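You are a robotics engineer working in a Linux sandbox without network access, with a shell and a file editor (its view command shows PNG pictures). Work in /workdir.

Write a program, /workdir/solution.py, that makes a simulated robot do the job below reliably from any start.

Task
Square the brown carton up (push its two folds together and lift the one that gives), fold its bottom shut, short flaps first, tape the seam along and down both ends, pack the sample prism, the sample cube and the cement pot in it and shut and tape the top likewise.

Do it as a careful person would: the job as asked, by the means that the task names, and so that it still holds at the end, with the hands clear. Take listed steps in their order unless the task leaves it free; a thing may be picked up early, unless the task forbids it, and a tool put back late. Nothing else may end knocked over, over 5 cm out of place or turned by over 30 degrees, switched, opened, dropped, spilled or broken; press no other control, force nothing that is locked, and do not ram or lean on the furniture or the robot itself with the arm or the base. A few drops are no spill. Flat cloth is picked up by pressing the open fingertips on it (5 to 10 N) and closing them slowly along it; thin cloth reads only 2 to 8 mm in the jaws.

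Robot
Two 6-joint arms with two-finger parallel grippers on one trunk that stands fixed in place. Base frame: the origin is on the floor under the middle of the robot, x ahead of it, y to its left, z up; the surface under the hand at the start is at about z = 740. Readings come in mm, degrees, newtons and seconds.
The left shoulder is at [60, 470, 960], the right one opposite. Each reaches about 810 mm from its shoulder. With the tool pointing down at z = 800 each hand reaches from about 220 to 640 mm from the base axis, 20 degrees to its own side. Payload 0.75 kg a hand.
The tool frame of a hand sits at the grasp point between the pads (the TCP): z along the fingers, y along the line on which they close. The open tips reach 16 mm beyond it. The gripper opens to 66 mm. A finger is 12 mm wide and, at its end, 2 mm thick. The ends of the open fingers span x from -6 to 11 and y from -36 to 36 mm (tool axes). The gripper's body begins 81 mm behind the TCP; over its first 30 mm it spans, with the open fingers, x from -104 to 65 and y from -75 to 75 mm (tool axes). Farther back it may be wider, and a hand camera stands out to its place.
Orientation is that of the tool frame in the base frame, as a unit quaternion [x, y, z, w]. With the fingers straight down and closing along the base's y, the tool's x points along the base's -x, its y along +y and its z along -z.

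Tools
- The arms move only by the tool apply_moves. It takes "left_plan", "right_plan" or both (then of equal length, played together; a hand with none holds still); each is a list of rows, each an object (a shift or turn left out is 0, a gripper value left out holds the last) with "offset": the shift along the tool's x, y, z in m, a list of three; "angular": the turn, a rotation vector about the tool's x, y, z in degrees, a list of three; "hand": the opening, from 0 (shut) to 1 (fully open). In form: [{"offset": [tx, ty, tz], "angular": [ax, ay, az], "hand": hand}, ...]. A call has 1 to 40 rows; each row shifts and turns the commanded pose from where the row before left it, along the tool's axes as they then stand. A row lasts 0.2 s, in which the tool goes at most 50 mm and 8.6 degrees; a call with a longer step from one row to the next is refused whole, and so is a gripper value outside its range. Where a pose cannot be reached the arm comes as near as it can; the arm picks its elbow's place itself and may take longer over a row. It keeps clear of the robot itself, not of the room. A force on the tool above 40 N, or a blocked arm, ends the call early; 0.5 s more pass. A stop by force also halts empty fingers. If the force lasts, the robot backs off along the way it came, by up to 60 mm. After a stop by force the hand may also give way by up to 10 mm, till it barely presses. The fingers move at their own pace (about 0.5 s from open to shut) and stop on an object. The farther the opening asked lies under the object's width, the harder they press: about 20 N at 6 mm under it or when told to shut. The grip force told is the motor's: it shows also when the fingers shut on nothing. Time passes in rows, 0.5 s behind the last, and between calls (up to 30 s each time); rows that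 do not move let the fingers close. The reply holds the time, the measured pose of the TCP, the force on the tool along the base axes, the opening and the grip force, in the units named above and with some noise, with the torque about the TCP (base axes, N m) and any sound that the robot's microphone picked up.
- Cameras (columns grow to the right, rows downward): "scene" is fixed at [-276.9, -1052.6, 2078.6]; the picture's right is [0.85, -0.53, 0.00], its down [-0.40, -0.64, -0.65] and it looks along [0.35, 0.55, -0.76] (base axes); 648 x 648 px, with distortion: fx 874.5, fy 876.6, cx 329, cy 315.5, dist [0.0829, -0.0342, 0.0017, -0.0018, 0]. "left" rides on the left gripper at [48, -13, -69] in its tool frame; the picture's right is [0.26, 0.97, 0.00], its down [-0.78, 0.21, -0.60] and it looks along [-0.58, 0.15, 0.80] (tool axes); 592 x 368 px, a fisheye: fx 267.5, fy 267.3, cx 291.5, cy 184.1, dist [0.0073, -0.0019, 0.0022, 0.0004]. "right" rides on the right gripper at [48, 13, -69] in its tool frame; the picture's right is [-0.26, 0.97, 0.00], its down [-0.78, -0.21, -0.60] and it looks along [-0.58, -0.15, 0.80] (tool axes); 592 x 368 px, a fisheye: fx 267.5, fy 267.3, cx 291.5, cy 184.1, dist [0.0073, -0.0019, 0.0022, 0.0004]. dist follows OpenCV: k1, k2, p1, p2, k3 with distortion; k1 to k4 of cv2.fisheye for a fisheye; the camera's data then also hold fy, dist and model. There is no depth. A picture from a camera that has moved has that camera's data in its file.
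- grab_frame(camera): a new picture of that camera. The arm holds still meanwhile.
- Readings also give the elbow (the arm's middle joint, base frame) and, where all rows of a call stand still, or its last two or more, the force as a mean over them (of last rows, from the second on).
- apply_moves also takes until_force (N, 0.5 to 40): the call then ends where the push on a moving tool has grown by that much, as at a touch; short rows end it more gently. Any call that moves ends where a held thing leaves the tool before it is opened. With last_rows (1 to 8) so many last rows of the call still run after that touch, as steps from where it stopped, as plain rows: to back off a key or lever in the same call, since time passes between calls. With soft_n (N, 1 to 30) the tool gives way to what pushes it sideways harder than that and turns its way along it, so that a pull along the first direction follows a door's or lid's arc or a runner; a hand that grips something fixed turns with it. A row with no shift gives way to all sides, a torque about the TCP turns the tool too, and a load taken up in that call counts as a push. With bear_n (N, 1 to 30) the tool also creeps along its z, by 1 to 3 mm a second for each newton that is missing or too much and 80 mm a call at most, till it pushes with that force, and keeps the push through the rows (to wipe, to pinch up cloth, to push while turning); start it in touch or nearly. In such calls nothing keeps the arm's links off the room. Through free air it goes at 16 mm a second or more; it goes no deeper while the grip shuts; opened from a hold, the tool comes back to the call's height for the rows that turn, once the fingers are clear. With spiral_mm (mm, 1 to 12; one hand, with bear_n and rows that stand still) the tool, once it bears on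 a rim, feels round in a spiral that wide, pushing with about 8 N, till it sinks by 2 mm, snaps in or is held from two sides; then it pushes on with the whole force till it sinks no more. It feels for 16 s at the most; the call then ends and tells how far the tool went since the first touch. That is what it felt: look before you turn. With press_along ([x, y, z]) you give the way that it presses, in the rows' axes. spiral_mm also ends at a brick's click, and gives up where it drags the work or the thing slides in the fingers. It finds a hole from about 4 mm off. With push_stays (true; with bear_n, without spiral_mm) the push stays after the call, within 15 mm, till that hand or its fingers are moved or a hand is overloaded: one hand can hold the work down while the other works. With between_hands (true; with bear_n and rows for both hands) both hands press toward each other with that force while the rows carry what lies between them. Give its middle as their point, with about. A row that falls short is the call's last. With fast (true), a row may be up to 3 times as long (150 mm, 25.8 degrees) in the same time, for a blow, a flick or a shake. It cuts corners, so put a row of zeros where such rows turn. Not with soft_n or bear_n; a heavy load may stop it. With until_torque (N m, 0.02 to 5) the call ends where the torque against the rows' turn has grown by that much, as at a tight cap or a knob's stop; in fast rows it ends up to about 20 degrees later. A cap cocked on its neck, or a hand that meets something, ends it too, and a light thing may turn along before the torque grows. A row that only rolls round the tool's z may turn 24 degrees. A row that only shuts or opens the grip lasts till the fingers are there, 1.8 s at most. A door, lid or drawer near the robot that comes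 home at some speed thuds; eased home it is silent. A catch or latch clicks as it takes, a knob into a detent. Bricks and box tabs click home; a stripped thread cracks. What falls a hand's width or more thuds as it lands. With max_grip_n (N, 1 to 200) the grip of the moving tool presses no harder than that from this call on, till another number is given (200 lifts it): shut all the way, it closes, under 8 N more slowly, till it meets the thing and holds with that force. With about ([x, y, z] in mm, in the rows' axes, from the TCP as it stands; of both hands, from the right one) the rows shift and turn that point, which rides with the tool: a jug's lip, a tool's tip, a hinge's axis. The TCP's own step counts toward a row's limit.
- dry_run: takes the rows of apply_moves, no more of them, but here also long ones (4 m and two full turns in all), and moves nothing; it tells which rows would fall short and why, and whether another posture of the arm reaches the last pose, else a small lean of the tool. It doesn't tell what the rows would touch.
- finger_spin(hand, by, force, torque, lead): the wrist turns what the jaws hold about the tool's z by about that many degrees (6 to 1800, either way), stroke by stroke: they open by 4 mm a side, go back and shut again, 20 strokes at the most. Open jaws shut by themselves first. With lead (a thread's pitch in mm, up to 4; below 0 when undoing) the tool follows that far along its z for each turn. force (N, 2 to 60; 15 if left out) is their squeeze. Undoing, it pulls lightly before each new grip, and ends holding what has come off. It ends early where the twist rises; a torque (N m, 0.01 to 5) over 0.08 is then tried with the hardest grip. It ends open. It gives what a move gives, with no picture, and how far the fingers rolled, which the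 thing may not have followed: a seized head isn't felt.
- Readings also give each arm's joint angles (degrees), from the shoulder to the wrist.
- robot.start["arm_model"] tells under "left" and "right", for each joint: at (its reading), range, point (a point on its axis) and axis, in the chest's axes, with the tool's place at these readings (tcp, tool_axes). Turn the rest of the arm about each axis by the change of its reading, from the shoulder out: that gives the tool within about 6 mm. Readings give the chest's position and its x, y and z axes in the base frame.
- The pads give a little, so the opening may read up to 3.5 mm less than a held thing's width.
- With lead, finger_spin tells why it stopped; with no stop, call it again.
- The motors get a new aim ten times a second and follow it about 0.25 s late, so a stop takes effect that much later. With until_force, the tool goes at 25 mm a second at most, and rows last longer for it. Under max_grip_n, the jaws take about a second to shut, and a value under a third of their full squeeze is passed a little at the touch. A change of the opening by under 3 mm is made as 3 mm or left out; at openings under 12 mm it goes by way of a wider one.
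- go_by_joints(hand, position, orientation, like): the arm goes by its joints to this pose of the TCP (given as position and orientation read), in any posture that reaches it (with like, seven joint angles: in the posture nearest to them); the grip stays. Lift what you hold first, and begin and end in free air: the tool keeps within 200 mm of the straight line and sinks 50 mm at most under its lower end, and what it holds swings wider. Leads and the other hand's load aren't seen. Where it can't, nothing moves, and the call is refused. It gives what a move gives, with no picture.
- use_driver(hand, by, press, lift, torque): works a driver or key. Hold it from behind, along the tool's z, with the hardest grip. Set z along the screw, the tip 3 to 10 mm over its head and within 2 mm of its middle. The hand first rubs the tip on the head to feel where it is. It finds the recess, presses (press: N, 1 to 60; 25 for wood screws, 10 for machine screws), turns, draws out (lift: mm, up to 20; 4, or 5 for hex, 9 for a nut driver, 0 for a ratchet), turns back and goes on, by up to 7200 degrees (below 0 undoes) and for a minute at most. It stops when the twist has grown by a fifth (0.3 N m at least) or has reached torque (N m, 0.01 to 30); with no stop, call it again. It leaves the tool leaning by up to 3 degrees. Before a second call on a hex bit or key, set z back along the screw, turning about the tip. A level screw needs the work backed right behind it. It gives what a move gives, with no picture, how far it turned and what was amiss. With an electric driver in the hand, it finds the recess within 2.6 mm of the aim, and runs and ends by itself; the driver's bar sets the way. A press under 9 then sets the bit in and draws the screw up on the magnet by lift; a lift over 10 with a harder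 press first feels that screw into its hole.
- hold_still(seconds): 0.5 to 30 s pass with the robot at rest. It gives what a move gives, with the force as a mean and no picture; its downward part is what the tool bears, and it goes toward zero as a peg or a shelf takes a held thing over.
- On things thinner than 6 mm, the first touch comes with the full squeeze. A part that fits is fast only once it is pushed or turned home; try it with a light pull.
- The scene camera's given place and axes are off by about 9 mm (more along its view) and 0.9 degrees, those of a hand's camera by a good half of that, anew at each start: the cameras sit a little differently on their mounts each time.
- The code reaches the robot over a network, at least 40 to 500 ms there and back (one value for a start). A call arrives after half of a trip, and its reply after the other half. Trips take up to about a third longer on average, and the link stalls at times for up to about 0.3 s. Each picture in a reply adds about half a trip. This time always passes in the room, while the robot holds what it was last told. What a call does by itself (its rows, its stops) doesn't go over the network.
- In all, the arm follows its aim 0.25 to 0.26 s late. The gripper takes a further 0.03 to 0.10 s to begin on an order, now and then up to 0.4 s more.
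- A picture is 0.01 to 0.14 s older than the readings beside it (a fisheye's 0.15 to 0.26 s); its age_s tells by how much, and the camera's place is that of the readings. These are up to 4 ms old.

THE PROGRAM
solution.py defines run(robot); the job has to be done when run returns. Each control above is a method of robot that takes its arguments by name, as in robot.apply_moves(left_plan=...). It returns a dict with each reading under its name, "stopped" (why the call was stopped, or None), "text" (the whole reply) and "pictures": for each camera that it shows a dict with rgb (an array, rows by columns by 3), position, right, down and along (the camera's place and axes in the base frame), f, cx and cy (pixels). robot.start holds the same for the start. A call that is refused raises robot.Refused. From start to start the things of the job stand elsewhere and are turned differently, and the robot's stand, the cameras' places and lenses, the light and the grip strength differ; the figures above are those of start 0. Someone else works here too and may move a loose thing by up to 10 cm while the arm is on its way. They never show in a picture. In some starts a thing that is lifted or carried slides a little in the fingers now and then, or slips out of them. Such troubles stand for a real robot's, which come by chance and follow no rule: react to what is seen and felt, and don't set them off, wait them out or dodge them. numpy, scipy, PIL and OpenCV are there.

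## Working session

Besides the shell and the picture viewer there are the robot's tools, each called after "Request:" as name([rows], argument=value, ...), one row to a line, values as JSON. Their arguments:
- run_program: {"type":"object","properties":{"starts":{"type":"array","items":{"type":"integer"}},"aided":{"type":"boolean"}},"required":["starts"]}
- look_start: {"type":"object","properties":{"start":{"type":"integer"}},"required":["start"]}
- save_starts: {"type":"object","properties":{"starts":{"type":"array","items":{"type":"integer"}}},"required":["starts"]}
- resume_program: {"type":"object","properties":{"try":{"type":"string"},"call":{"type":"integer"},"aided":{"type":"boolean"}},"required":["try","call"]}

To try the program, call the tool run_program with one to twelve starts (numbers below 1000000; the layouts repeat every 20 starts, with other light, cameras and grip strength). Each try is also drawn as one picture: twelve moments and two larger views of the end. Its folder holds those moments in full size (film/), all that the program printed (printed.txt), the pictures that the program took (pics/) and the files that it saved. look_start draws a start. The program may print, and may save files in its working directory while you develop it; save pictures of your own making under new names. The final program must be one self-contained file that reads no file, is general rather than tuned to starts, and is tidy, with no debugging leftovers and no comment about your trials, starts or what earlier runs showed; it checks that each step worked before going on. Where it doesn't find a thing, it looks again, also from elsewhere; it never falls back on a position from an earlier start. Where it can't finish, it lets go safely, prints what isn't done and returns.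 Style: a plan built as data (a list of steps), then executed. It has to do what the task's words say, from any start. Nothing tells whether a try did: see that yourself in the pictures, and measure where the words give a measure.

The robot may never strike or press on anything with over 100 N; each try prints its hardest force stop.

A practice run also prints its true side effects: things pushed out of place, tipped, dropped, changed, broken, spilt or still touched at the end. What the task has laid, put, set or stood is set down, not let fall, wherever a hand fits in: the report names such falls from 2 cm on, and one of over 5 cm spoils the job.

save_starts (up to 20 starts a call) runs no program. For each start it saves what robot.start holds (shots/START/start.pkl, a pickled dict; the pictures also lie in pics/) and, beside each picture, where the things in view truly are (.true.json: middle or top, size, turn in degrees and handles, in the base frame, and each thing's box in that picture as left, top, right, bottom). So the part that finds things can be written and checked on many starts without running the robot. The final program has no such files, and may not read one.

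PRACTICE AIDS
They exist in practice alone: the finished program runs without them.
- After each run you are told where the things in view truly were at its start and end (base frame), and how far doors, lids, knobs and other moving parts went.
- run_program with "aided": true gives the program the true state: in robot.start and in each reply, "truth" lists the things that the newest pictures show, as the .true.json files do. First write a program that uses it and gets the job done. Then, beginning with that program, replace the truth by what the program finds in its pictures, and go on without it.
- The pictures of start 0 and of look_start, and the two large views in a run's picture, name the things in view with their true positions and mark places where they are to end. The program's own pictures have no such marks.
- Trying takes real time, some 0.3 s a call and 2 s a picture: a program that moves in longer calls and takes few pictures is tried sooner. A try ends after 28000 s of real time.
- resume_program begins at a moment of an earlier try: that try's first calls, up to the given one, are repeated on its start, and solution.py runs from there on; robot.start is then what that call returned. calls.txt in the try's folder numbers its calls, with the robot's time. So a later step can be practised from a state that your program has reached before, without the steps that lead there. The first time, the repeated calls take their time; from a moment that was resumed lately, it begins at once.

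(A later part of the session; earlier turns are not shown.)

```bash
cd /workdir; cat runs/010*/log.txt | sed 's/bot LRFB.*//' | cut -c1-220
```

```text
[5] above L p[398  -8 771] e[ 0.8 -2.   2.7] F[ 0.7 -0.3  1.3] w0 R p[ 400 -492  777] e[ 2.8 -1.4  1.9] F[ 0.9 -0.7  1.5] w0
[6] down L p[396 -14 754] e[-1.2  1.5  0.6] F[-3.2  3.9  2.5] w0 R p[ 401 -482  767] e[ 3.1 -0.5  3. ] F[ 1.2 -0.1  1.7] w0
[7] h9.5 f4 L p[395 -35 753] e[-2.8 -1.6  1.3] F[-4.4  9.3  3.4] w0 R p[ 398 -462  764] e[ 0.4  1.  -0.8] F[ 2.3 -5.5  0.3] w0
[7]   carton [401.0, -164.0, 742.0] -90.0 0 walls 2.0 
[8] h9.5 f15 L p[395 -36 754] e[-2.7 -2.3  1.5] F[-3.3 19.3  1.6] w0 R p[ 399 -462  763] e[ 1.1  0.7 -1.2] F[  1.8 -16.1  -0.2] w0
[8]   carton [401.0, -165.0, 742.0] -90.0 0 walls 2.0 
[9]   ! {'stopped': 'stopped in row 4 (right hand): the arm was blocked; the commanded pose is now the measured one'}
[9] h9.5 f24 L p[395 -36 754] e[-2.4 -1.8  2.1] F[-2.7 29.2  1.1] w0 R p[ 398 -462  763] e[ 3.8 -0.4  4. ] F[  1.2 -26.4  -0.5] w0
[9]   carton [401.0, -165.0, 742.0] -90.0 0 walls 2.0 
[10] lift L p[417 -20 754] e[19.1 14.1  1.8] F[-1.2 12.3  6.8] w0 R p[ 399 -445  769] e[ 1.4 17.6  0.2] F[  3.  -17.2  -3. ] w0
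[10]   carton [410.0, -148.0, 742.0] -92.0 0 walls 3.7 
[11] lift L p[416 -19 753] e[18.8 14.7  1.1] F[-1.2 12.2  6.2] w0 R p[ 400 -445  772] e[ 3.  18.  -0.2] F[  2.5 -16.5  -3.2] w0
[11]   carton [411.0, -148.0, 742.0] -92.0 0 walls 4.9 
[12] lift L p[417 -19 753] e[19.6 15.3  1.1] F[-1.4 12.2  6.4] w0 R p[ 401 -445  777] e[ 3.3 18.4  0.3] F[  2.6 -16.8  -2.8] w0
[12]   carton [411.0, -148.0, 742.0] -92.0 0 walls 6.3 
[13] lift L p[418 -18 753] e[20.5 15.9  1.1] F[-0.8 12.1  7.1] w0 R p[ 400 -443  782] e[ 2.1 20.3  0.1] F[  0.8 -16.   -2.8] w0
[13]   carton [411.0, -147.0, 742.0] -92.0 0 walls 8.3 
[16]   ! {'stopped': 'stopped in row 7 (right hand): the arm was blocked; the commanded pose is now the measured one'}
[16] between L p[446 -17 754] e[48.5 17.3  2.1] F[-0.2  1.1  1.6] w0 R p[ 401 -439  785] e[ 3.5 24.3  3.1] F[-2.6  0.   0. ] w0
[16]   carton [432.0, -144.0, 746.0] -96.0 2 walls 4.5 
[17] between L p[502 -16 754] e[104.6  18.    1.9] F[-4.6 26.3  5.8] w0 R p[ 410 -429  786] e[12.5 34.2  3.2] F[ -4.9 -22.1   0.5] w0
[17]   carton [475.0, -140.0, 742.0] -103.0 0 walls 9.3 
[18]   ! {'stopped': 'stopped in row 3 (left hand): the arm was blocked (hand on something outside); the commanded pose is now the m'}
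[18] between L p[509 -15 754] e[111.9  19.    2.3] F[ 4.7 -3.1  2.4] w0 R p[ 410 -427  786] e[12.9 35.8  3.8] F[0.2 0.3 0.9] w0
[18]   carton [481.0, -139.0, 747.0] -104.0 2 walls 3.9 
```

```bash
cd /workdir; ls; ls dev runs; wc -l dev/*.py
```

```text
dev
pics
runs
shots
solution.py
start0
tmp
dev:
cal1.py
cal2.py
cal3.py
cal4.py
calib.py
core.py
geo.py
mk.py
show.py
stiff.py
vis0.py
x0.py
x1.py
x2.py
x3.py
x4.py
x5.py
x6.py
xbot.py
xhelp.py

runs:
002_start5
003_start5
004_start14
004_start16
005_start14
006_start14
007_start14
008_start14
009_start14
010_start14
   19 dev/cal1.py
   33 dev/cal2.py
   22 dev/cal3.py
   21 dev/cal4.py
    1 dev/calib.py
  136 dev/core.py
   32 dev/geo.py
   13 dev/mk.py
   36 dev/show.py
   27 dev/stiff.py
   75 dev/vis0.py
   21 dev/x0.py
   14 dev/x1.py
   21 dev/x2.py
   18 dev/x3.py
   23 dev/x4.py
   19 dev/x5.py
   20 dev/x6.py
  120 dev/xbot.py
    8 dev/xhelp.py
  679 total
```

```bash
cd /workdir; cat dev/core.py dev/xbot.py dev/xhelp.py dev/mk.py dev/x6.py
```

```text
import numpy as np, pickle, time, os, json, cv2
from scipy.spatial.transform import Rotation as Rot
from scipy.optimize import least_squares
np.set_printoptions(precision=1, suppress=True, linewidth=200)
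X, Y, Z = np.eye(3)
TABLE = 740.0
SIDES = ('left', 'right')
def vec(*a): return np.array(a, float)
def unit(v):
    v = np.asarray(v, float); return v / np.linalg.norm(v)
def rot(axis, deg): return Rot.from_rotvec(unit(axis) * np.radians(deg)).as_matrix()
def rotvec(R): return np.degrees(Rot.from_matrix(R[:3, :3]).as_rotvec())
def from_rotvec(v): return Rot.from_rotvec(np.radians(v)).as_matrix()
def pose(p=(0, 0, 0), R=None):
    T = np.eye(4); T[:3, 3] = p
    if R is not None: T[:3, :3] = R
    return T
def inv(T): return pose(-T[:3, :3].T @ T[:3, 3], T[:3, :3].T)
def apply(T, p): return np.asarray(p, float) @ T[:3, :3].T + T[:3, 3]
def shifted(T, d): return pose(T[:3, 3] + d, T[:3, :3])
def turned(T, axis, deg, about=None):
    R = rot(axis, deg); c = T[:3, 3] if about is None else np.asarray(about, float)
    return pose(c + R @ (T[:3, 3] - c), R @ T[:3, :3])
def aim(z, x=None, y=None):
    z = unit(z)
    if y is None: y = unit(np.cross(z, x))
    else: y = unit(np.asarray(y, float) - z * np.dot(y, z))
    return np.column_stack([np.cross(y, z), y, z])
def blend(A, B, t):
    return pose(A[:3, 3] + t * (B[:3, 3] - A[:3, 3]), A[:3, :3] @ from_rotvec(t * rotvec(A[:3, :3].T @ B[:3, :3])))
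def gap(A, B): return np.linalg.norm(A[:3, 3] - B[:3, 3]), np.linalg.norm(rotvec(A[:3, :3].T @ B[:3, :3]))
def sind(a): return np.sin(np.radians(a))
def cosd(a): return np.cos(np.radians(a))
def heading(a): return vec(cosd(a), sind(a), 0)

UPPER, BEND, FORE, HAND = 305.9, 11.25, 300.0, 199.7
LIMITS = np.array([[-175, 175], [-104, 70], [2, 178], [-175, 175], [-105, 126], [-175, 175]], float)
SIGN = {'left': -1, 'right': 1}
def shoulder(side): return vec(60, -470 * SIGN[side], 960)
def chain(side, q):
    s = SIGN[side]
    R0 = rot(Z, s * q[0]); p0 = shoulder(side)
    elbow = p0 + R0 @ rot(Y, q[1] + BEND) @ Z * UPPER
    R2 = R0 @ rot(Y, q[1] + q[2])
    wrist = elbow + R2 @ Z * FORE
    R3 = R2 @ rot(Z, s * q[3]); R4 = R3 @ rot(Y, q[4]); R5 = R4 @ rot(Z, s * q[5])
    axes = [s * Z, R0 @ Y, R0 @ Y, s * R2 @ Z, R3 @ Y, s * R4 @ Z]
    return pose(wrist + R5 @ Z * HAND, R5), [p0, p0, elbow, wrist, wrist, wrist], axes
def fk(side, q): return chain(side, q)[0]
def ik(side, T):
    s = SIGN[side]
    w = T[:3, 3] - HAND * T[:3, 2] - shoulder(side)
    d = np.linalg.norm(w)
    if d > UPPER + FORE - 1 or d < 20: return []
    a = np.degrees(np.arctan2(w[1], w[0]))
    el = np.degrees(np.arctan2(np.hypot(w[0], w[1]), w[2]))
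    up = el - np.degrees(np.arccos((UPPER**2 + d * d - FORE**2) / (2 * UPPER * d)))
    fo = el + np.degrees(np.arccos((FORE**2 + d * d - UPPER**2) / (2 * FORE * d)))
    M = (rot(Z, a) @ rot(Y, fo)).T @ T[:3, :3]
    out = []
    for k in (1, -1):
        q4 = k * np.degrees(np.arccos(np.clip(M[2, 2], -1, 1)))
        q3 = np.degrees(np.arctan2(k * M[1, 2], k * M[0, 2]))
        q5 = np.degrees(np.arctan2(k * M[2, 1], -k * M[2, 0]))
        out.append(vec(s * a, up - BEND, fo - up + BEND, s * q3, q4, s * q5))
    return out
def margin(q): return float(np.min(np.minimum(q - LIMITS[:, 0], LIMITS[:, 1] - q)))

class Camera:
    def __init__(self, pic):
        self.rgb = pic.get('rgb')
        R = np.column_stack([pic['right'], pic['down'], pic['along']]).astype(float)
        self.T = pose(pic['position'], Rot.from_matrix(R).as_matrix())
        self.f = vec(pic['f'], pic.get('fy', pic['f'])); self.c = vec(pic['cx'], pic['cy'])
        self.dist = np.asarray(pic.get('dist', np.zeros(5)), float); self.fisheye = pic.get('model') == 'fisheye'
    def lens(self, P):
        k = self.dist
        if self.fisheye:
            r = np.maximum(np.hypot(P[..., 0], P[..., 1]), 1e-9); t = np.arctan2(r, P[..., 2]); t2 = t * t
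            g = t * (1 + t2 * (k[0] + t2 * (k[1] + t2 * (k[2] + t2 * k[3])))) / r
            return P[..., :2] * g[..., None] * self.f + self.c
        z = np.maximum(P[..., 2], 1e-6); x, y = P[..., 0] / z, P[..., 1] / z
        r2 = np.minimum(x * x + y * y, 1.2); g = 1 + r2 * (k[0] + r2 * (k[1] + r2 * k[4]))
        return np.stack([x * g + 2 * k[2] * x * y + k[3] * (r2 + 2 * x * x), y * g + k[2] * (r2 + 2 * y * y) + 2 * k[3] * x * y], -1) * self.f + self.c
    def project(self, P, T=None): return self.lens(apply(inv(self.T if T is None else T), P))
    def local_rays(self, uv):
        uv = np.asarray(uv, float).reshape(-1, 2); m = (uv - self.c) / self.f; k = self.dist
        if self.fisheye:
            r = np.maximum(np.linalg.norm(m, axis=1), 1e-9); t = r.copy()
            for _ in range(6):
                t2 = t * t; t = r / (1 + t2 * (k[0] + t2 * (k[1] + t2 * (k[2] + t2 * k[3]))))
            return np.column_stack([m * (np.sin(t) / r)[:, None], np.cos(t)])
        P = np.column_stack([m, np.ones(len(m))])
        for _ in range(8): P[:, :2] -= (self.lens(P) - uv) / self.f
        return P / np.linalg.norm(P, axis=1, keepdims=True)
    def rays(self, uv): return self.local_rays(uv) @ self.T[:3, :3].T
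    def on_plane(self, uv, z):
        d = self.rays(uv); o = self.T[:3, 3]
        return o + d * ((z - o[2]) / d[:, 2])[:, None]

def spin(axis, deg):
    a = np.radians(deg); c, s = np.cos(a), np.sin(a); i, j = (axis + 1) % 3, (axis + 2) % 3
    R = np.zeros(np.shape(a) + (3, 3)); R[..., axis, axis] = 1
    R[..., i, i] = c; R[..., j, j] = c; R[..., i, j] = -s; R[..., j, i] = s
    return R
def fk(side, q):
    q = np.asarray(q, float); s = SIGN[side]
    R0 = spin(2, s * q[..., 0]); R2 = R0 @ spin(1, q[..., 1] + q[..., 2])
    R = R2 @ spin(2, s * q[..., 3]) @ spin(1, q[..., 4]) @ spin(2, s * q[..., 5])
    T = np.zeros(q.shape[:-1] + (4, 4)); T[..., 3, 3] = 1; T[..., :3, :3] = R
    T[..., :3, 3] = shoulder(side) + UPPER * (R0 @ spin(1, q[..., 1] + BEND))[..., 2] + FORE * R2[..., 2] + HAND * R[..., 2]
    return T
def small(x): return pose(x[:3], from_rotvec(x[3:6]))
class Model:
    """x: joint offsets 0:6, base 6:12, camera mount 12:18"""
    def __init__(self, side, x=None):
        self.side = side; self.x = np.zeros(18) if x is None else np.array(x, float)
        S = pose(shoulder(side)); self.base = S @ small(self.x[6:12]) @ inv(S); self.mount = small(self.x[12:18])
    def true(self, q): return self.base @ fk(self.side, q + self.x[:6])
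    def joints(self, T, near):
        qs = [q - self.x[:6] for q in ik(self.side, inv(self.base) @ T)]
        if not qs: return None
        qs = [q + 360 * np.round((near - q) / 360) for q in qs]
        return min(qs, key=lambda q: np.abs(q - near).sum())
STIFF = np.radians([60.0, 240.0, 200.0, 60.0, 125.0, 22.0])
def jacobian(side, q):
    T, pts, axes = chain(side, q)
    return np.array([np.r_[np.cross(a, T[:3, 3] - p) / 1000, a] for p, a in zip(pts, axes)]).T
def weight_torque(side, q):
    T, pts, axes = chain(side, q)
    ms = [(0.75, (pts[2] + pts[3]) / 2, 2), (0.77, apply(T, (-10, 0, -112)), 5)]
    return np.array([sum(m * 9.81e-3 * np.dot(np.cross(c - pts[j], -Z), axes[j]) for m, c, k in ms if k >= j) for j in range(6)])
def lead(side, q, F=None):
    d = -weight_torque(side, q) * vec(0, 0, 0.16, 0.97, 0.44, 0) - vec(0, 0.55, 0, 0, 0, 0)
    if F is not None: d += jacobian(side, q)[:3].T @ F / STIFF
    return d
import re
class Bot:
    def __init__(self, robot, state=None):
        self.robot = robot; self.last = robot.start; self.n = 0; self.log = []; self.npic = 0
        self.model = {s: Model(s, CALIB[START][s]) for s in SIDES}
        self.qa = {s: self.q(s) for s in SIDES}; self.qc = {s: self.q(s) + lead(s, self.q(s)) for s in SIDES}; self.push = {s: np.zeros(3) for s in SIDES}
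        self.truth = {}; self.mem = {}
        if state:
            self.qc, self.qa, self.push = state['qc'], state['qa'], state['push']; self.n = state['n']; self.truth = state['truth']; self.mem = state['mem']
        self.out = open('log.txt', 'w')
        self.take(robot.start, 0)
    def say(self, *a): print(f'[{self.n}]', *a, file=self.out); self.out.flush()
    def take(self, r, dn=1):
        self.n += dn
        if 'left_position' in r: self.last = r
        if 'truth' in r:
            for t in r['truth']: self.truth[t['name'].replace('brown carton ', '')] = dict(t, time=self.n)
        self.log.append({'n': self.n, 'qc': dict(self.qc), 'qa': dict(self.qa), 'push': dict(self.push), 'truth': dict(self.truth), 'mem': dict(self.mem), 'r': {k: v for k, v in r.items() if k not in ('pictures', 'truth')}})
        extra = {k: v for k, v in r.items() if k not in ('text', 'truth', 'pictures', 'clock', 'taken', 'arm_model') and not k.startswith(('left_', 'right_', 'chest')) and 'allow a turn' not in k and k != 'stops so far' and v is not None}
        extra = {k: str(v)[:110] for k, v in extra.items() if not k.startswith('stopped in')}
        if extra: self.say('  !', extra)
        return r
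    def save(self): pickle.dump(self.log, open('log.pkl', 'wb'))
    def q(self, s): return np.delete(np.array(self.last[s + '_joint angles']), 2)
    def read(self, s): return self.model[s].true(self.q(s))
    def cmd(self, s): return self.model[s].true(self.qa[s])
    def force(self, s): return np.array(self.last.get(s + '_mean force', self.last[s + '_force']))
    def width(self, s): return self.last[s + '_width']
    def solve(self, s, T, near=None):
        q = self.model[s].joints(T, self.qa[s] if near is None else near)
        if q is None or margin(q) < 0.5: raise RuntimeError(f'{s} cannot reach {T[:3,3]} z {T[:3,2]} q {q}')
        return q
    def play(self, Q, hands=None, F=None, **opt):
        """Q: aimed joints per row; F: push per row"""
        n = max(len(p) for p in Q.values())
        for i in range(0, n, 40):
            plans = {}; hist = {}
            for s, p in Q.items():
                rows = []; A = fk(s, self.qc[s]); hist[s] = [(self.qa[s], self.qc[s], self.push[s])]
                for j in range(i, min(n, i + 40)):
                    self.qa[s] = p[min(j, len(p) - 1)]
                    if F and s in F: self.push[s] = F[s][min(j, len(F[s]) - 1)]
                    self.qc[s] = self.qa[s] + lead(s, self.qa[s], self.push[s]); B = fk(s, self.qc[s]); D = inv(A) @ B; A = B
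                    row = {'offset': (D[:3, 3] / 1000).tolist(), 'angular': rotvec(D).tolist()}
                    if hands and s in hands: row['hand'] = float(hands[s])
                    rows.append(row); hist[s].append((self.qa[s], self.qc[s], self.push[s]))
                plans[s + '_plan'] = rows
            r = self.robot.apply_moves(**plans, **opt)
            short = any('out of reach' in k for k in r)
            if r['stopped'] or short or any(k in opt for k in ('soft_n', 'bear_n')):
                self.last = r
                m = re.search(r'row (\d+)', r['stopped'] or '')
                for s in Q:
                    if m and f'({s} hand)' not in r['stopped'] and 'bear_n' not in opt:
                        self.qa[s], self.qc[s], self.push[s] = hist[s][int(m.group(1))]
                    elif m and "row's line" in r['stopped']:
                        k = int(m.group(1)); h0, h1 = hist[s][k - 1], hist[s][k]
                        a, c = fk(s, h0[1])[:3, 3], fk(s, h1[1])[:3, 3]; d = c - a
                        t = np.dot(np.array(r[s + '_position']) - a, d) / (d @ d) if d @ d > 1e-4 else 1
                        t = min(t, 1)
                        self.qa[s], self.qc[s], self.push[s] = [x + t * (y - x) for x, y in zip(h0, h1)]
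                    else:
                        self.qc[s] = self.q(s); self.qa[s] = self.qc[s] - lead(s, self.qc[s]); self.push[s] = np.zeros(3)
            self.take(r)
            if r['stopped'] or short: return r
        return r
    def move(self, left=None, right=None, speed=30, turn=6, hands=None, rest=0, **opt):
        """waypoints: pose or (pose, push)"""
        tg = {s: (T if isinstance(T, list) else [T]) for s, T in (('left', left), ('right', right)) if T is not None}
        tg = {s: [(w[0], np.array(w[1], float)) if isinstance(w, tuple) else (w, np.zeros(3)) for w in v] for s, v in tg.items()}
        m = max(len(v) for v in tg.values()); Q = {s: [self.qa[s]] for s in tg}; F = {s: [] for s in tg}; cur = {s: (self.cmd(s), self.push[s]) for s in tg}
        for k in range(m):
            nx = {s: v[min(k, len(v) - 1)] for s, v in tg.items()}
            n = max(1, *[int(np.ceil(max((gap(cur[s][0], nx[s][0])[0] + np.linalg.norm(cur[s][1] - nx[s][1])) / speed, gap(cur[s][0], nx[s][0])[1] / turn) - 1e-6)) for s in tg])
            for s in tg:
                for i in range(n):
                    t = (i + 1) / n
                    q = self.solve(s, blend(cur[s][0], nx[s][0], t), Q[s][-1])
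                    if np.abs(q - Q[s][-1]).max() > 30: raise RuntimeError(f'{s} jump {Q[s][-1]} {q}')
                    Q[s].append(q); F[s].append(cur[s][1] + t * (nx[s][1] - cur[s][1]))
            cur = nx
        return self.play({s: v[1:] + [v[-1]] * rest for s, v in Q.items()}, hands, F, **opt)
    def glide(self, left=None, right=None, speed=40, turn=7.5, **opt):
        tg = {s: np.array(q, float) for s, q in (('left', left), ('right', right)) if q is not None}
        tg = {s: q if q.ndim == 1 else self.solve(s, q, vec(*self.qa[s][:3], 0, 60, 0)) for s, q in tg.items()}
        n = 1
        while True:
            Q = {s: np.linspace(self.qa[s], tg[s], n + 1) for s in tg}
            g = np.array([gap(a, c) for s in tg for a, c in zip(fk(s, Q[s]), fk(s, Q[s])[1:])])
            if g[:, 0].max() <= speed and g[:, 1].max() <= turn and max(np.abs(tg[s] - self.qa[s]).max() for s in tg) / n <= 10: break
            n += 1
        return self.play({s: list(p[1:]) + [p[-1]] for s, p in Q.items()}, F={s: [np.zeros(3)] for s in tg}, **opt)
    def grip(self, s, opening, **opt): return self.play({s: [self.qa[s]] * 3}, {s: opening}, **opt)
    def joints(self, s, q):
        q = np.array(q, float)
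        if q.ndim == 2: q = self.solve(s, q)
        self.qa[s] = q; self.qc[s] = q + lead(s, q); self.push[s] = np.zeros(3); T = fk(s, self.qc[s])
        return self.take(self.robot.go_by_joints(hand=s, position=T[:3, 3].tolist(), orientation=Rot.from_matrix(T[:3, :3]).as_quat().tolist(), like=np.insert(self.qc[s], 2, 0).tolist()))
    def wait(self, t): return self.take(self.robot.hold_still(seconds=t))
    def look(self, cam, name=None):
        r = self.take(self.robot.grab_frame(camera=cam)); p = r['pictures'][cam]
        self.npic += 1; c = Camera(p)
        if cam in SIDES: c.T = self.read(cam) @ self.model[cam].mount @ CAM[cam]
        pickle.dump({'pic': p, 'T': c.T, 'last': {k: v for k, v in self.last.items() if k != 'pictures'}, 'truth': dict(self.truth), 'cam': cam, 'n': self.n, 'tool': {s: self.read(s) for s in SIDES}}, open(f'p{self.npic:03d}_{name or cam}.pkl', 'wb'))
        return c
    def status(self, tag='', sides=SIDES):
        o = [tag]
        for s in sides:
            o.append(f"{s[0].upper()} p{np.round(self.read(s)[:3,3]).astype(int)} e{self.read(s)[:3,3]-self.cmd(s)[:3,3]} F{self.force(s)} w{self.width(s):.0f}")
        self.say(*o)
    def carton(self, tag=''):
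        t = self.truth; g = lambda n: int(t[n]['now']) if n in t else None
        c = t.get('brown carton', {})
        self.say(tag, '' if c.get('time') == self.n else 'OLD', 'carton', c.get('centre'), c.get('yaw'), c.get('tilt'), 'walls', t['right wall']['now'], 'bot LRFB', [g(k + ' bottom flap') for k in ('left', 'right', 'front', 'back')], 'top', [g(k + ' top flap') for k in ('left', 'right', 'front', 'back')])
def run(robot):
    b = Bot(robot, globals().get('STATE'))
    try: main(b)
    except Exception:
        import traceback; b.say(traceback.format_exc()); print(traceback.format_exc()[-600:])
    b.save()
CAM = {s: pose((48, 12.7*SIGN[s], -70), aim((-0.577, -0.1535*SIGN[s], 0.802), x=(-0.257*SIGN[s], 0.966, 0))) for s in SIDES}
PARK = vec(0, -20, 90, 0, 100, 0)
BODY = np.array([(x, y, z) for x in (-104, 65) for y in (-75, 75) for z in (-81, -130)] + [(0, 36, 16), (0, -36, 16), (-120, 0, -130)], float)
def tip(p, h, el, roll=0, at=(0, 0, 16)):
    """tool pointing along heading h (vector), el degrees down; its point `at` at p"""
    z = unit(h) * cosd(el) - Z * sind(el)
    R = aim(z, y=np.cross(Z, h)) @ rot(Z, roll)
    return pose(np.asarray(p, float) - R @ vec(*at), R)
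#!/usr/bin/env python3
"""mk.py exp.py [try [call]]: builds solution.py from core, xbot, helpers and the experiment"""
import sys, pickle, glob, os
os.chdir('/workdir')
src = ''.join(open(f'dev/{f}.py').read() for f in ('core', 'calib', 'xbot', 'xhelp'))
src += open('dev/' + sys.argv[1]).read()
if len(sys.argv) > 2:
    d = glob.glob(f'runs/{int(sys.argv[2]):03d}_*')[0]
    log = pickle.load(open(d + '/log.pkl', 'rb'))
    e = log[-1] if len(sys.argv) < 4 else [x for x in log if x['n'] == int(sys.argv[3])][-1]
    src += f"\nSTATE = pickle.loads({pickle.dumps({k: e[k] for k in ('n', 'qc', 'qa', 'push', 'truth', 'mem')})!r})\n"
    print(d, 'call', e['n'])
open('solution.py', 'w').write(src)
START = 14
def main(b):
    g = b.truth['brown carton']; C = pose((*g['centre'][:2], 740), rot(Z, g['yaw'])); u = C[:3, 0]
    P = lambda a, z, v=0: apply(C, (a, v, z))
    for s in SIDES: b.joints(s, b.q(s) + vec(0, -5, 0, 0, 0, 0))
    b.look('scene')
    L = lambda a, z: tip(P(a, z), u, 55, roll=90, at=(2.5, 0, 16)); R = lambda a, z, el=68: tip(P(a, z), -u, el, roll=-90, at=(2.5, 0, 16))
    b.glide(left=L(-150, 120), right=R(320, 120), hands={'left': 0, 'right': 0})
    b.move(left=L(-150, 15), right=R(320, 20), rest=2); b.status('above')
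    b.move(left=L(-140, 0), right=R(310, 9), rest=2); b.status('down')
    h = 9.5
    for f in (4, 15, 24):
        b.move(left=(L(-122, -1), f*u), right=(R(292, h), -f*u), rest=2, speed=8); b.status(f'h{h} f{f}'); b.carton()
    for d in (4, 8, 12, 18):
        b.move(right=(R(292, h + d), -24*u), rest=2, speed=3); b.status('lift'); b.carton()
    b.look('right'); b.look('left')
    b.move(left=b.cmd('left'), right=b.cmd('right'), speed=8, rest=2) if 0 else None
    for i in range(3):
        rows = [{'offset': (b.read('right')[:3, :3].T @ Z * 0.001).tolist()}] * 10
        r = b.take(b.robot.apply_moves(left_plan=[{}] * 10, right_plan=rows, bear_n=30, between_hands=True)); b.status('between'); b.carton()
```

```bash
cd /workdir; cat dev/vis0.py dev/show.py dev/calib.py; cat runs/010_start14/log.txt; cat runs/010_start14/calls.txt | head -40; ls runs/010_start14
```

```text
from scipy import ndimage as ndi
DIM = dict(L=240.0, W=170.0, t=3.5, hl=55.5, hs=52.0, fl=86.3, fs=86.0, gl=2.5, gs=2.5)
WALLS = ('front', 'right', 'back', 'left')
def panels(shear, flaps=None, D=DIM):
    """Boxes (centre, axes, half sizes) in the carton's frame."""
    L, W, t = D['L'], D['W'], D['t']
    e = vec(cosd(shear), 0, sind(shear)); a = vec(-L / 2, 0, t / 2); b = vec(L / 2, 0, t / 2)
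    corners = [a, b, b + W * e, a + W * e]
    C, A, H = [], [], []
    for i, w in enumerate(WALLS):
        p, q = corners[i], corners[(i + 1) % 4]; d = unit(q - p); n = np.cross(d, Y); size = np.linalg.norm(q - p)
        long = i % 2 == 0; h = D['hl'] if long else D['hs']; f = D['fl'] if long else D['fs']; g = D['gl'] if long else D['gs']
        c = (p + q) / 2 - n * t / 2
        C.append(c); A.append(np.column_stack([d, Y, n])); H.append((size / 2, h, t / 2))
        for k, end in ((-1, 'bottom'), (1, 'top')):
            ang = (flaps or {}).get(f'{w} {end}', 0.0)
            v = k * Y * cosd(ang) + n * sind(ang)
            C.append(c + k * h * Y + v * f / 2); A.append(np.column_stack([d, v, np.cross(d, v)])); H.append((size / 2 - g, f / 2, t / 2))
    return np.array(C), np.array(A), np.array(H)
def cast(boxes, o, d):
    C, A, H = boxes
    lo = np.einsum('bij,bi->bj', A, o - C)[:, None, :]; ld = np.einsum('bij,ni->bnj', A, d)
    ld = np.where(np.abs(ld) < 1e-9, 1e-9, ld)
    t1 = (-H[:, None] - lo) / ld; t2 = (H[:, None] - lo) / ld
    near = np.minimum(t1, t2); tn = near.max(2); tf = np.maximum(t1, t2).min(2)
    tn = np.where((tn <= tf) & (tn > 0), tn, np.inf)
    return tn.min(0), tn.argmin(0)
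def edge_samples(boxes, step=8.0):
    idx, loc, tan = [], [], []
    for b, h in enumerate(boxes[2]):
        for ax in (0, 1):
            n = max(2, int(2 * h[ax] / step)); s = (np.arange(n) + 0.5) / n * 2 - 1
            for u in (-1, 1):
                for w in (-1, 1):
                    P = np.zeros((n, 3)); P[:, ax] = s; P[:, 1 - ax] = u; P[:, 2] = w
                    idx += [b] * n; loc.append(P); tan += [ax] * n
    return np.array(idx), np.vstack(loc), np.array(tan)
def place(boxes, idx, loc): return boxes[0][idx] + np.einsum('nij,nj->ni', boxes[1][idx], loc * boxes[2][idx])
def sample(img, uv): return ndi.map_coordinates(img, [uv[..., 1], uv[..., 0]], order=1, mode='nearest')
def outline(cam, Tc, boxes, S, px=1.0):
    """Samples on the silhouette: indices, pixel places, outward normals."""
    idx, loc, tan = S; P = place(boxes, idx, loc)
    uv = cam.project(P, Tc); t = cam.project(P + boxes[1][idx, :, tan], Tc) - uv
    t /= np.linalg.norm(t, axis=1, keepdims=True) + 1e-9; n = np.column_stack([-t[:, 1], t[:, 0]])
    h, w = cam.rgb.shape[:2]
    k = np.where((uv[:, 0] > 3) & (uv[:, 0] < w - 4) & (uv[:, 1] > 3) & (uv[:, 1] < h - 4) & (apply(inv(Tc), P)[:, 2] > 10))[0]
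    def free(d): return np.isinf(cast(boxes, Tc[:3, 3], cam.local_rays(uv[k] + d * n[k]) @ Tc[:3, :3].T)[0])
    a, b = free(0.15) & free(4), free(-0.15) & free(-4)
    a2, b2 = free(2), free(-2)
    a &= ~b2; b &= ~a2
    n[k[b]] *= -1; k = k[a ^ b]
    return k, uv[k], n[k]
def features(cam):
    f = cv2.GaussianBlur(cam.rgb.astype(np.float32), (0, 0), 0.6)
    s = f.sum(2); return (f[..., 0] - f[..., 2]) / (s + 20), s / 3
def search(brown, grey, uv, n, reach):
    s = np.arange(-reach - 3, reach + 3.01, 0.5); P = uv[:, None] + s[None, :, None] * n[:, None]
    B = sample(brown, P); G = sample(grey, P)
    g = B[:, :-6] - B[:, 6:]; sc = s[3:-3]
    dark = ndi.minimum_filter1d(G, 14, axis=1)[:, 3:-3]
    g = np.where(dark > 45, g, 0) * (1 - 0.3 * np.abs(sc) / reach)
    j = np.clip(g.argmax(1), 1, len(sc) - 2); r = np.arange(len(j))
    a, b, c = g[r, j - 1], g[r, j], g[r, j + 1]
    off = sc[j] + 0.5 * np.clip((a - c) / (2 * (a - 2 * b + c) - 1e-9), -1, 1)
    return off, (b > 0.07) & (a > 0) & (c > 0)
def nudge(T, x): return T @ pose(x[:3], from_rotvec(x[3:6]))
def fit_camera(cam, Tc, boxes):
    S = edge_samples(boxes); brown, grey = features(cam)
    for reach in (35, 30, 20, 12, 8, 4, 3, 3):
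        k, uv, n = outline(cam, Tc, boxes, S); off, ok = search(brown, grey, uv, n, reach)
        k, uv, n, off = k[ok], uv[ok], n[ok], off[ok]; P = place(boxes, S[0][k], S[1][k]); tgt = uv + n * off[:, None]
        w = vec(1, 1, 1, 1, 1, 1) * (0.5 if reach > 10 else 0.02)
        r = least_squares(lambda x: np.r_[((cam.project(P, nudge(Tc, x)) - tgt) * n).sum(1), x * w], np.zeros(6), loss='cauchy', f_scale=max(0.5, reach / 6))
        Tc = nudge(Tc, r.x)
    return Tc, k, tgt, n, r.fun[:-6]
#!/usr/bin/env python3
"""show.py try [pattern or indices] : montage of the saved pictures -> tmp/s.png"""
import sys, pickle, glob, numpy as np, cv2
import os
if os.path.exists('/workdir/tmp/s.png'): os.remove('/workdir/tmp/s.png')
d = glob.glob(f'/workdir/runs/{int(sys.argv[1]):03d}_*')[0]
fs = sorted(glob.glob(d + '/p[0-9]*.pkl'))
args = sys.argv[2:]; scale = 1; cols = None; crop = None
sel = []
for a in args:
    if a.startswith('x'): scale = float(a[1:])
    elif a.startswith('c') and a[1:].isdigit(): cols = int(a[1:])
    elif a.startswith('@'): crop = [int(v) for v in a[1:].split(',')]
    elif a.isdigit(): sel += [f for f in fs if int(f.split('/')[-1][1:4]) == int(a)]
    elif '-' in a and a.replace('-', '').isdigit():
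        lo, hi = map(int, a.split('-')); sel += [f for f in fs if lo <= int(f.split('/')[-1][1:4]) <= hi]
    else: sel += [f for f in fs if a in f.split('/')[-1]]
fs = sel or fs
ims = []
for f in fs:
    e = pickle.load(open(f, 'rb')); im = e['pic']['rgb'][:, :, ::-1].copy()
    if crop: im = im[crop[1]:crop[3], crop[0]:crop[2]]
    im = cv2.resize(im, None, fx=scale, fy=scale, interpolation=cv2.INTER_CUBIC if scale > 1 else cv2.INTER_AREA)
    cv2.putText(im, f.split('/')[-1][1:-4] + f" [{e['n']}]", (5, 16), 0, 0.5, (0, 255, 255), 1); ims.append(im)
W = (cols or max(1, int(1900 / max(i.shape[1] for i in ims)))) * max(i.shape[1] for i in ims)
rows = [[]]
for im in ims:
    if sum(i.shape[1] for i in rows[-1]) + im.shape[1] > W: rows.append([])
    rows[-1].append(im)
W = max(sum(i.shape[1] for i in r) for r in rows)
out = []
for r in rows:
    h = max(i.shape[0] for i in r); c = np.zeros((h, W, 3), np.uint8); x = 0
    for i in r: c[:i.shape[0], x:x + i.shape[1]] = i; x += i.shape[1]
    out.append(c)
cv2.imwrite('/workdir/tmp/s.png', np.vstack(out))
CALIB = {14: {'left': [-1.272, -0.235, 0.016, 4.075, 0.72, 0.658, 2.329, 1.892, -2.23, -0.168, -0.064, 0.05, -0.733, 0.451, -1.541, -0.241, 0.144, -0.035], 'right': [-1.724, -0.201, -0.156, 5.302, -1.213, -0.294, -6.979, -4.226, 0.172, 0.39, 0.026, -0.055, 4.457, 0.1, 0.767, -0.077, 0.23, -0.018]}, 16: {'left': [-0.927, -0.098, 0.135, 3.292, -1.699, -0.478, -4.125, 1.031, -1.391, -0.287, -0.028, 0.043, 7.64, 5.056, -2.602, -0.634, -0.396, 0.026], 'right': [1.781, 0.384, -0.389, -5.958, -0.083, -1.019, -3.216, 4.749, 2.179, -0.302, -0.098, 0.056, -1.886, 3.883, 8.609, -0.704, 0.383, -0.045]}}
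[5] above L p[398  -8 771] e[ 0.8 -2.   2.7] F[ 0.7 -0.3  1.3] w0 R p[ 400 -492  777] e[ 2.8 -1.4  1.9] F[ 0.9 -0.7  1.5] w0
[6] down L p[396 -14 754] e[-1.2  1.5  0.6] F[-3.2  3.9  2.5] w0 R p[ 401 -482  767] e[ 3.1 -0.5  3. ] F[ 1.2 -0.1  1.7] w0
[7] h9.5 f4 L p[395 -35 753] e[-2.8 -1.6  1.3] F[-4.4  9.3  3.4] w0 R p[ 398 -462  764] e[ 0.4  1.  -0.8] F[ 2.3 -5.5  0.3] w0
[7]   carton [401.0, -164.0, 742.0] -90.0 0 walls 2.0 bot LRFB [0, 0, 0, 0] top [0, 0, 0, 0]
[8] h9.5 f15 L p[395 -36 754] e[-2.7 -2.3  1.5] F[-3.3 19.3  1.6] w0 R p[ 399 -462  763] e[ 1.1  0.7 -1.2] F[  1.8 -16.1  -0.2] w0
[8]   carton [401.0, -165.0, 742.0] -90.0 0 walls 2.0 bot LRFB [0, 0, 0, 0] top [0, 0, 0, 0]
[9]   ! {'stopped': 'stopped in row 4 (right hand): the arm was blocked; the commanded pose is now the measured one'}
[9] h9.5 f24 L p[395 -36 754] e[-2.4 -1.8  2.1] F[-2.7 29.2  1.1] w0 R p[ 398 -462  763] e[ 3.8 -0.4  4. ] F[  1.2 -26.4  -0.5] w0
[9]   carton [401.0, -165.0, 742.0] -90.0 0 walls 2.0 bot LRFB [0, 0, 0, 0] top [0, 0, 0, 0]
[10] lift L p[417 -20 754] e[19.1 14.1  1.8] F[-1.2 12.3  6.8] w0 R p[ 399 -445  769] e[ 1.4 17.6  0.2] F[  3.  -17.2  -3. ] w0
[10]   carton [410.0, -148.0, 742.0] -92.0 0 walls 3.7 bot LRFB [0, 0, 0, 0] top [0, 0, 0, 0]
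[11] lift L p[416 -19 753] e[18.8 14.7  1.1] F[-1.2 12.2  6.2] w0 R p[ 400 -445  772] e[ 3.  18.  -0.2] F[  2.5 -16.5  -3.2] w0
[11]   carton [411.0, -148.0, 742.0] -92.0 0 walls 4.9 bot LRFB [0, 0, 0, 0] top [0, 0, 0, 0]
[12] lift L p[417 -19 753] e[19.6 15.3  1.1] F[-1.4 12.2  6.4] w0 R p[ 401 -445  777] e[ 3.3 18.4  0.3] F[  2.6 -16.8  -2.8] w0
[12]   carton [411.0, -148.0, 742.0] -92.0 0 walls 6.3 bot LRFB [0, 0, 0, 0] top [0, 0, 0, 0]
[13] lift L p[418 -18 753] e[20.5 15.9  1.1] F[-0.8 12.1  7.1] w0 R p[ 400 -443  782] e[ 2.1 20.3  0.1] F[  0.8 -16.   -2.8] w0
[13]   carton [411.0, -147.0, 742.0] -92.0 0 walls 8.3 bot LRFB [0, 0, 0, 0] top [0, 0, 0, 0]
[16]   ! {'stopped': 'stopped in row 7 (right hand): the arm was blocked; the commanded pose is now the measured one'}
[16] between L p[446 -17 754] e[48.5 17.3  2.1] F[-0.2  1.1  1.6] w0 R p[ 401 -439  785] e[ 3.5 24.3  3.1] F[-2.6  0.   0. ] w0
[16]   carton [432.0, -144.0, 746.0] -96.0 2 walls 4.5 bot LRFB [0, 0, 0, 0] top [0, 0, 0, 0]
[17] between L p[502 -16 754] e[104.6  18.    1.9] F[-4.6 26.3  5.8] w0 R p[ 410 -429  786] e[12.5 34.2  3.2] F[ -4.9 -22.1   0.5] w0
[17]   carton [475.0, -140.0, 742.0] -103.0 0 walls 9.3 bot LRFB [0, 0, 0, 0] top [0, 0, 0, 0]
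[18]   ! {'stopped': 'stopped in row 3 (left hand): the arm was blocked (hand on something outside); the commanded pose is now the m'}
[18] between L p[509 -15 754] e[111.9  19.    2.3] F[ 4.7 -3.1  2.4] w0 R p[ 410 -427  786] e[12.9 35.8  3.8] F[0.2 0.3 0.9] w0
[18]   carton [481.0, -139.0, 747.0] -104.0 2 walls 3.9 bot LRFB [0, 0, 0, 0] top [0, 0, 0, 0]
1 0.9 s go_by_joints
2 1.8 s go_by_joints
3 1.9 s grab_frame
4 8.5 s apply_moves
5 10.3 s apply_moves
6 11.5 s apply_moves
7 13.1 s apply_moves
8 14.5 s apply_moves
9 16.3 s apply_moves
10 19.7 s apply_moves
11 21.1 s apply_moves
12 22.5 s apply_moves
13 23.9 s apply_moves
14 24.0 s grab_frame
15 24.1 s grab_frame
16 26.1 s apply_moves
17 28.7 s apply_moves
18 29.8 s apply_moves
calls.txt
film
film.png
log.pkl
log.txt
p001_scene.pkl
p002_right.pkl
p003_left.pkl
pics
printed.txt
solution.py
```

Request:
look_start(start=14)

```text
clock: 0.0
left_position: [346.6, 60.8, 983.0]
left_orientation: [0.003, 1.0, 0.006, -0.005]
left_force: [0.1, -0.3, 0.0]
left_moment: [0.01, -0.03, -0.02]
left_width: 66.0
left_gripper_force: 0.0
left_joint angles: [54.9, 30.3, 0.0, 60.9, 0.1, 89.8, 54.6]
left_elbow: [176.9, 304.0, 1188.8]
right_position: [404.5, -294.7, 991.5]
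right_orientation: [-0.001, 1.0, -0.004, -0.006]
right_force: [-1.1, 1.2, -0.1]
right_moment: [0.01, -0.02, -0.01]
right_width: 66.0
right_gripper_force: 0.1
right_joint angles: [27.1, 7.0, 0.0, 94.4, -0.2, 79.5, 26.9]
right_elbow: [145.0, -427.2, 1250.9]
chest position: [0.0, 0.1, 960.0]
chest axes: [[1.0, -0.0002, 0.0], [0.0002, 1.0, 0.0], [0.0, 0.0, 1.0]]
pictures: runs/011_start14/pics/000_scene.png, runs/011_start14/pics/000_right.png, runs/011_start14/pics/000_left.png
```

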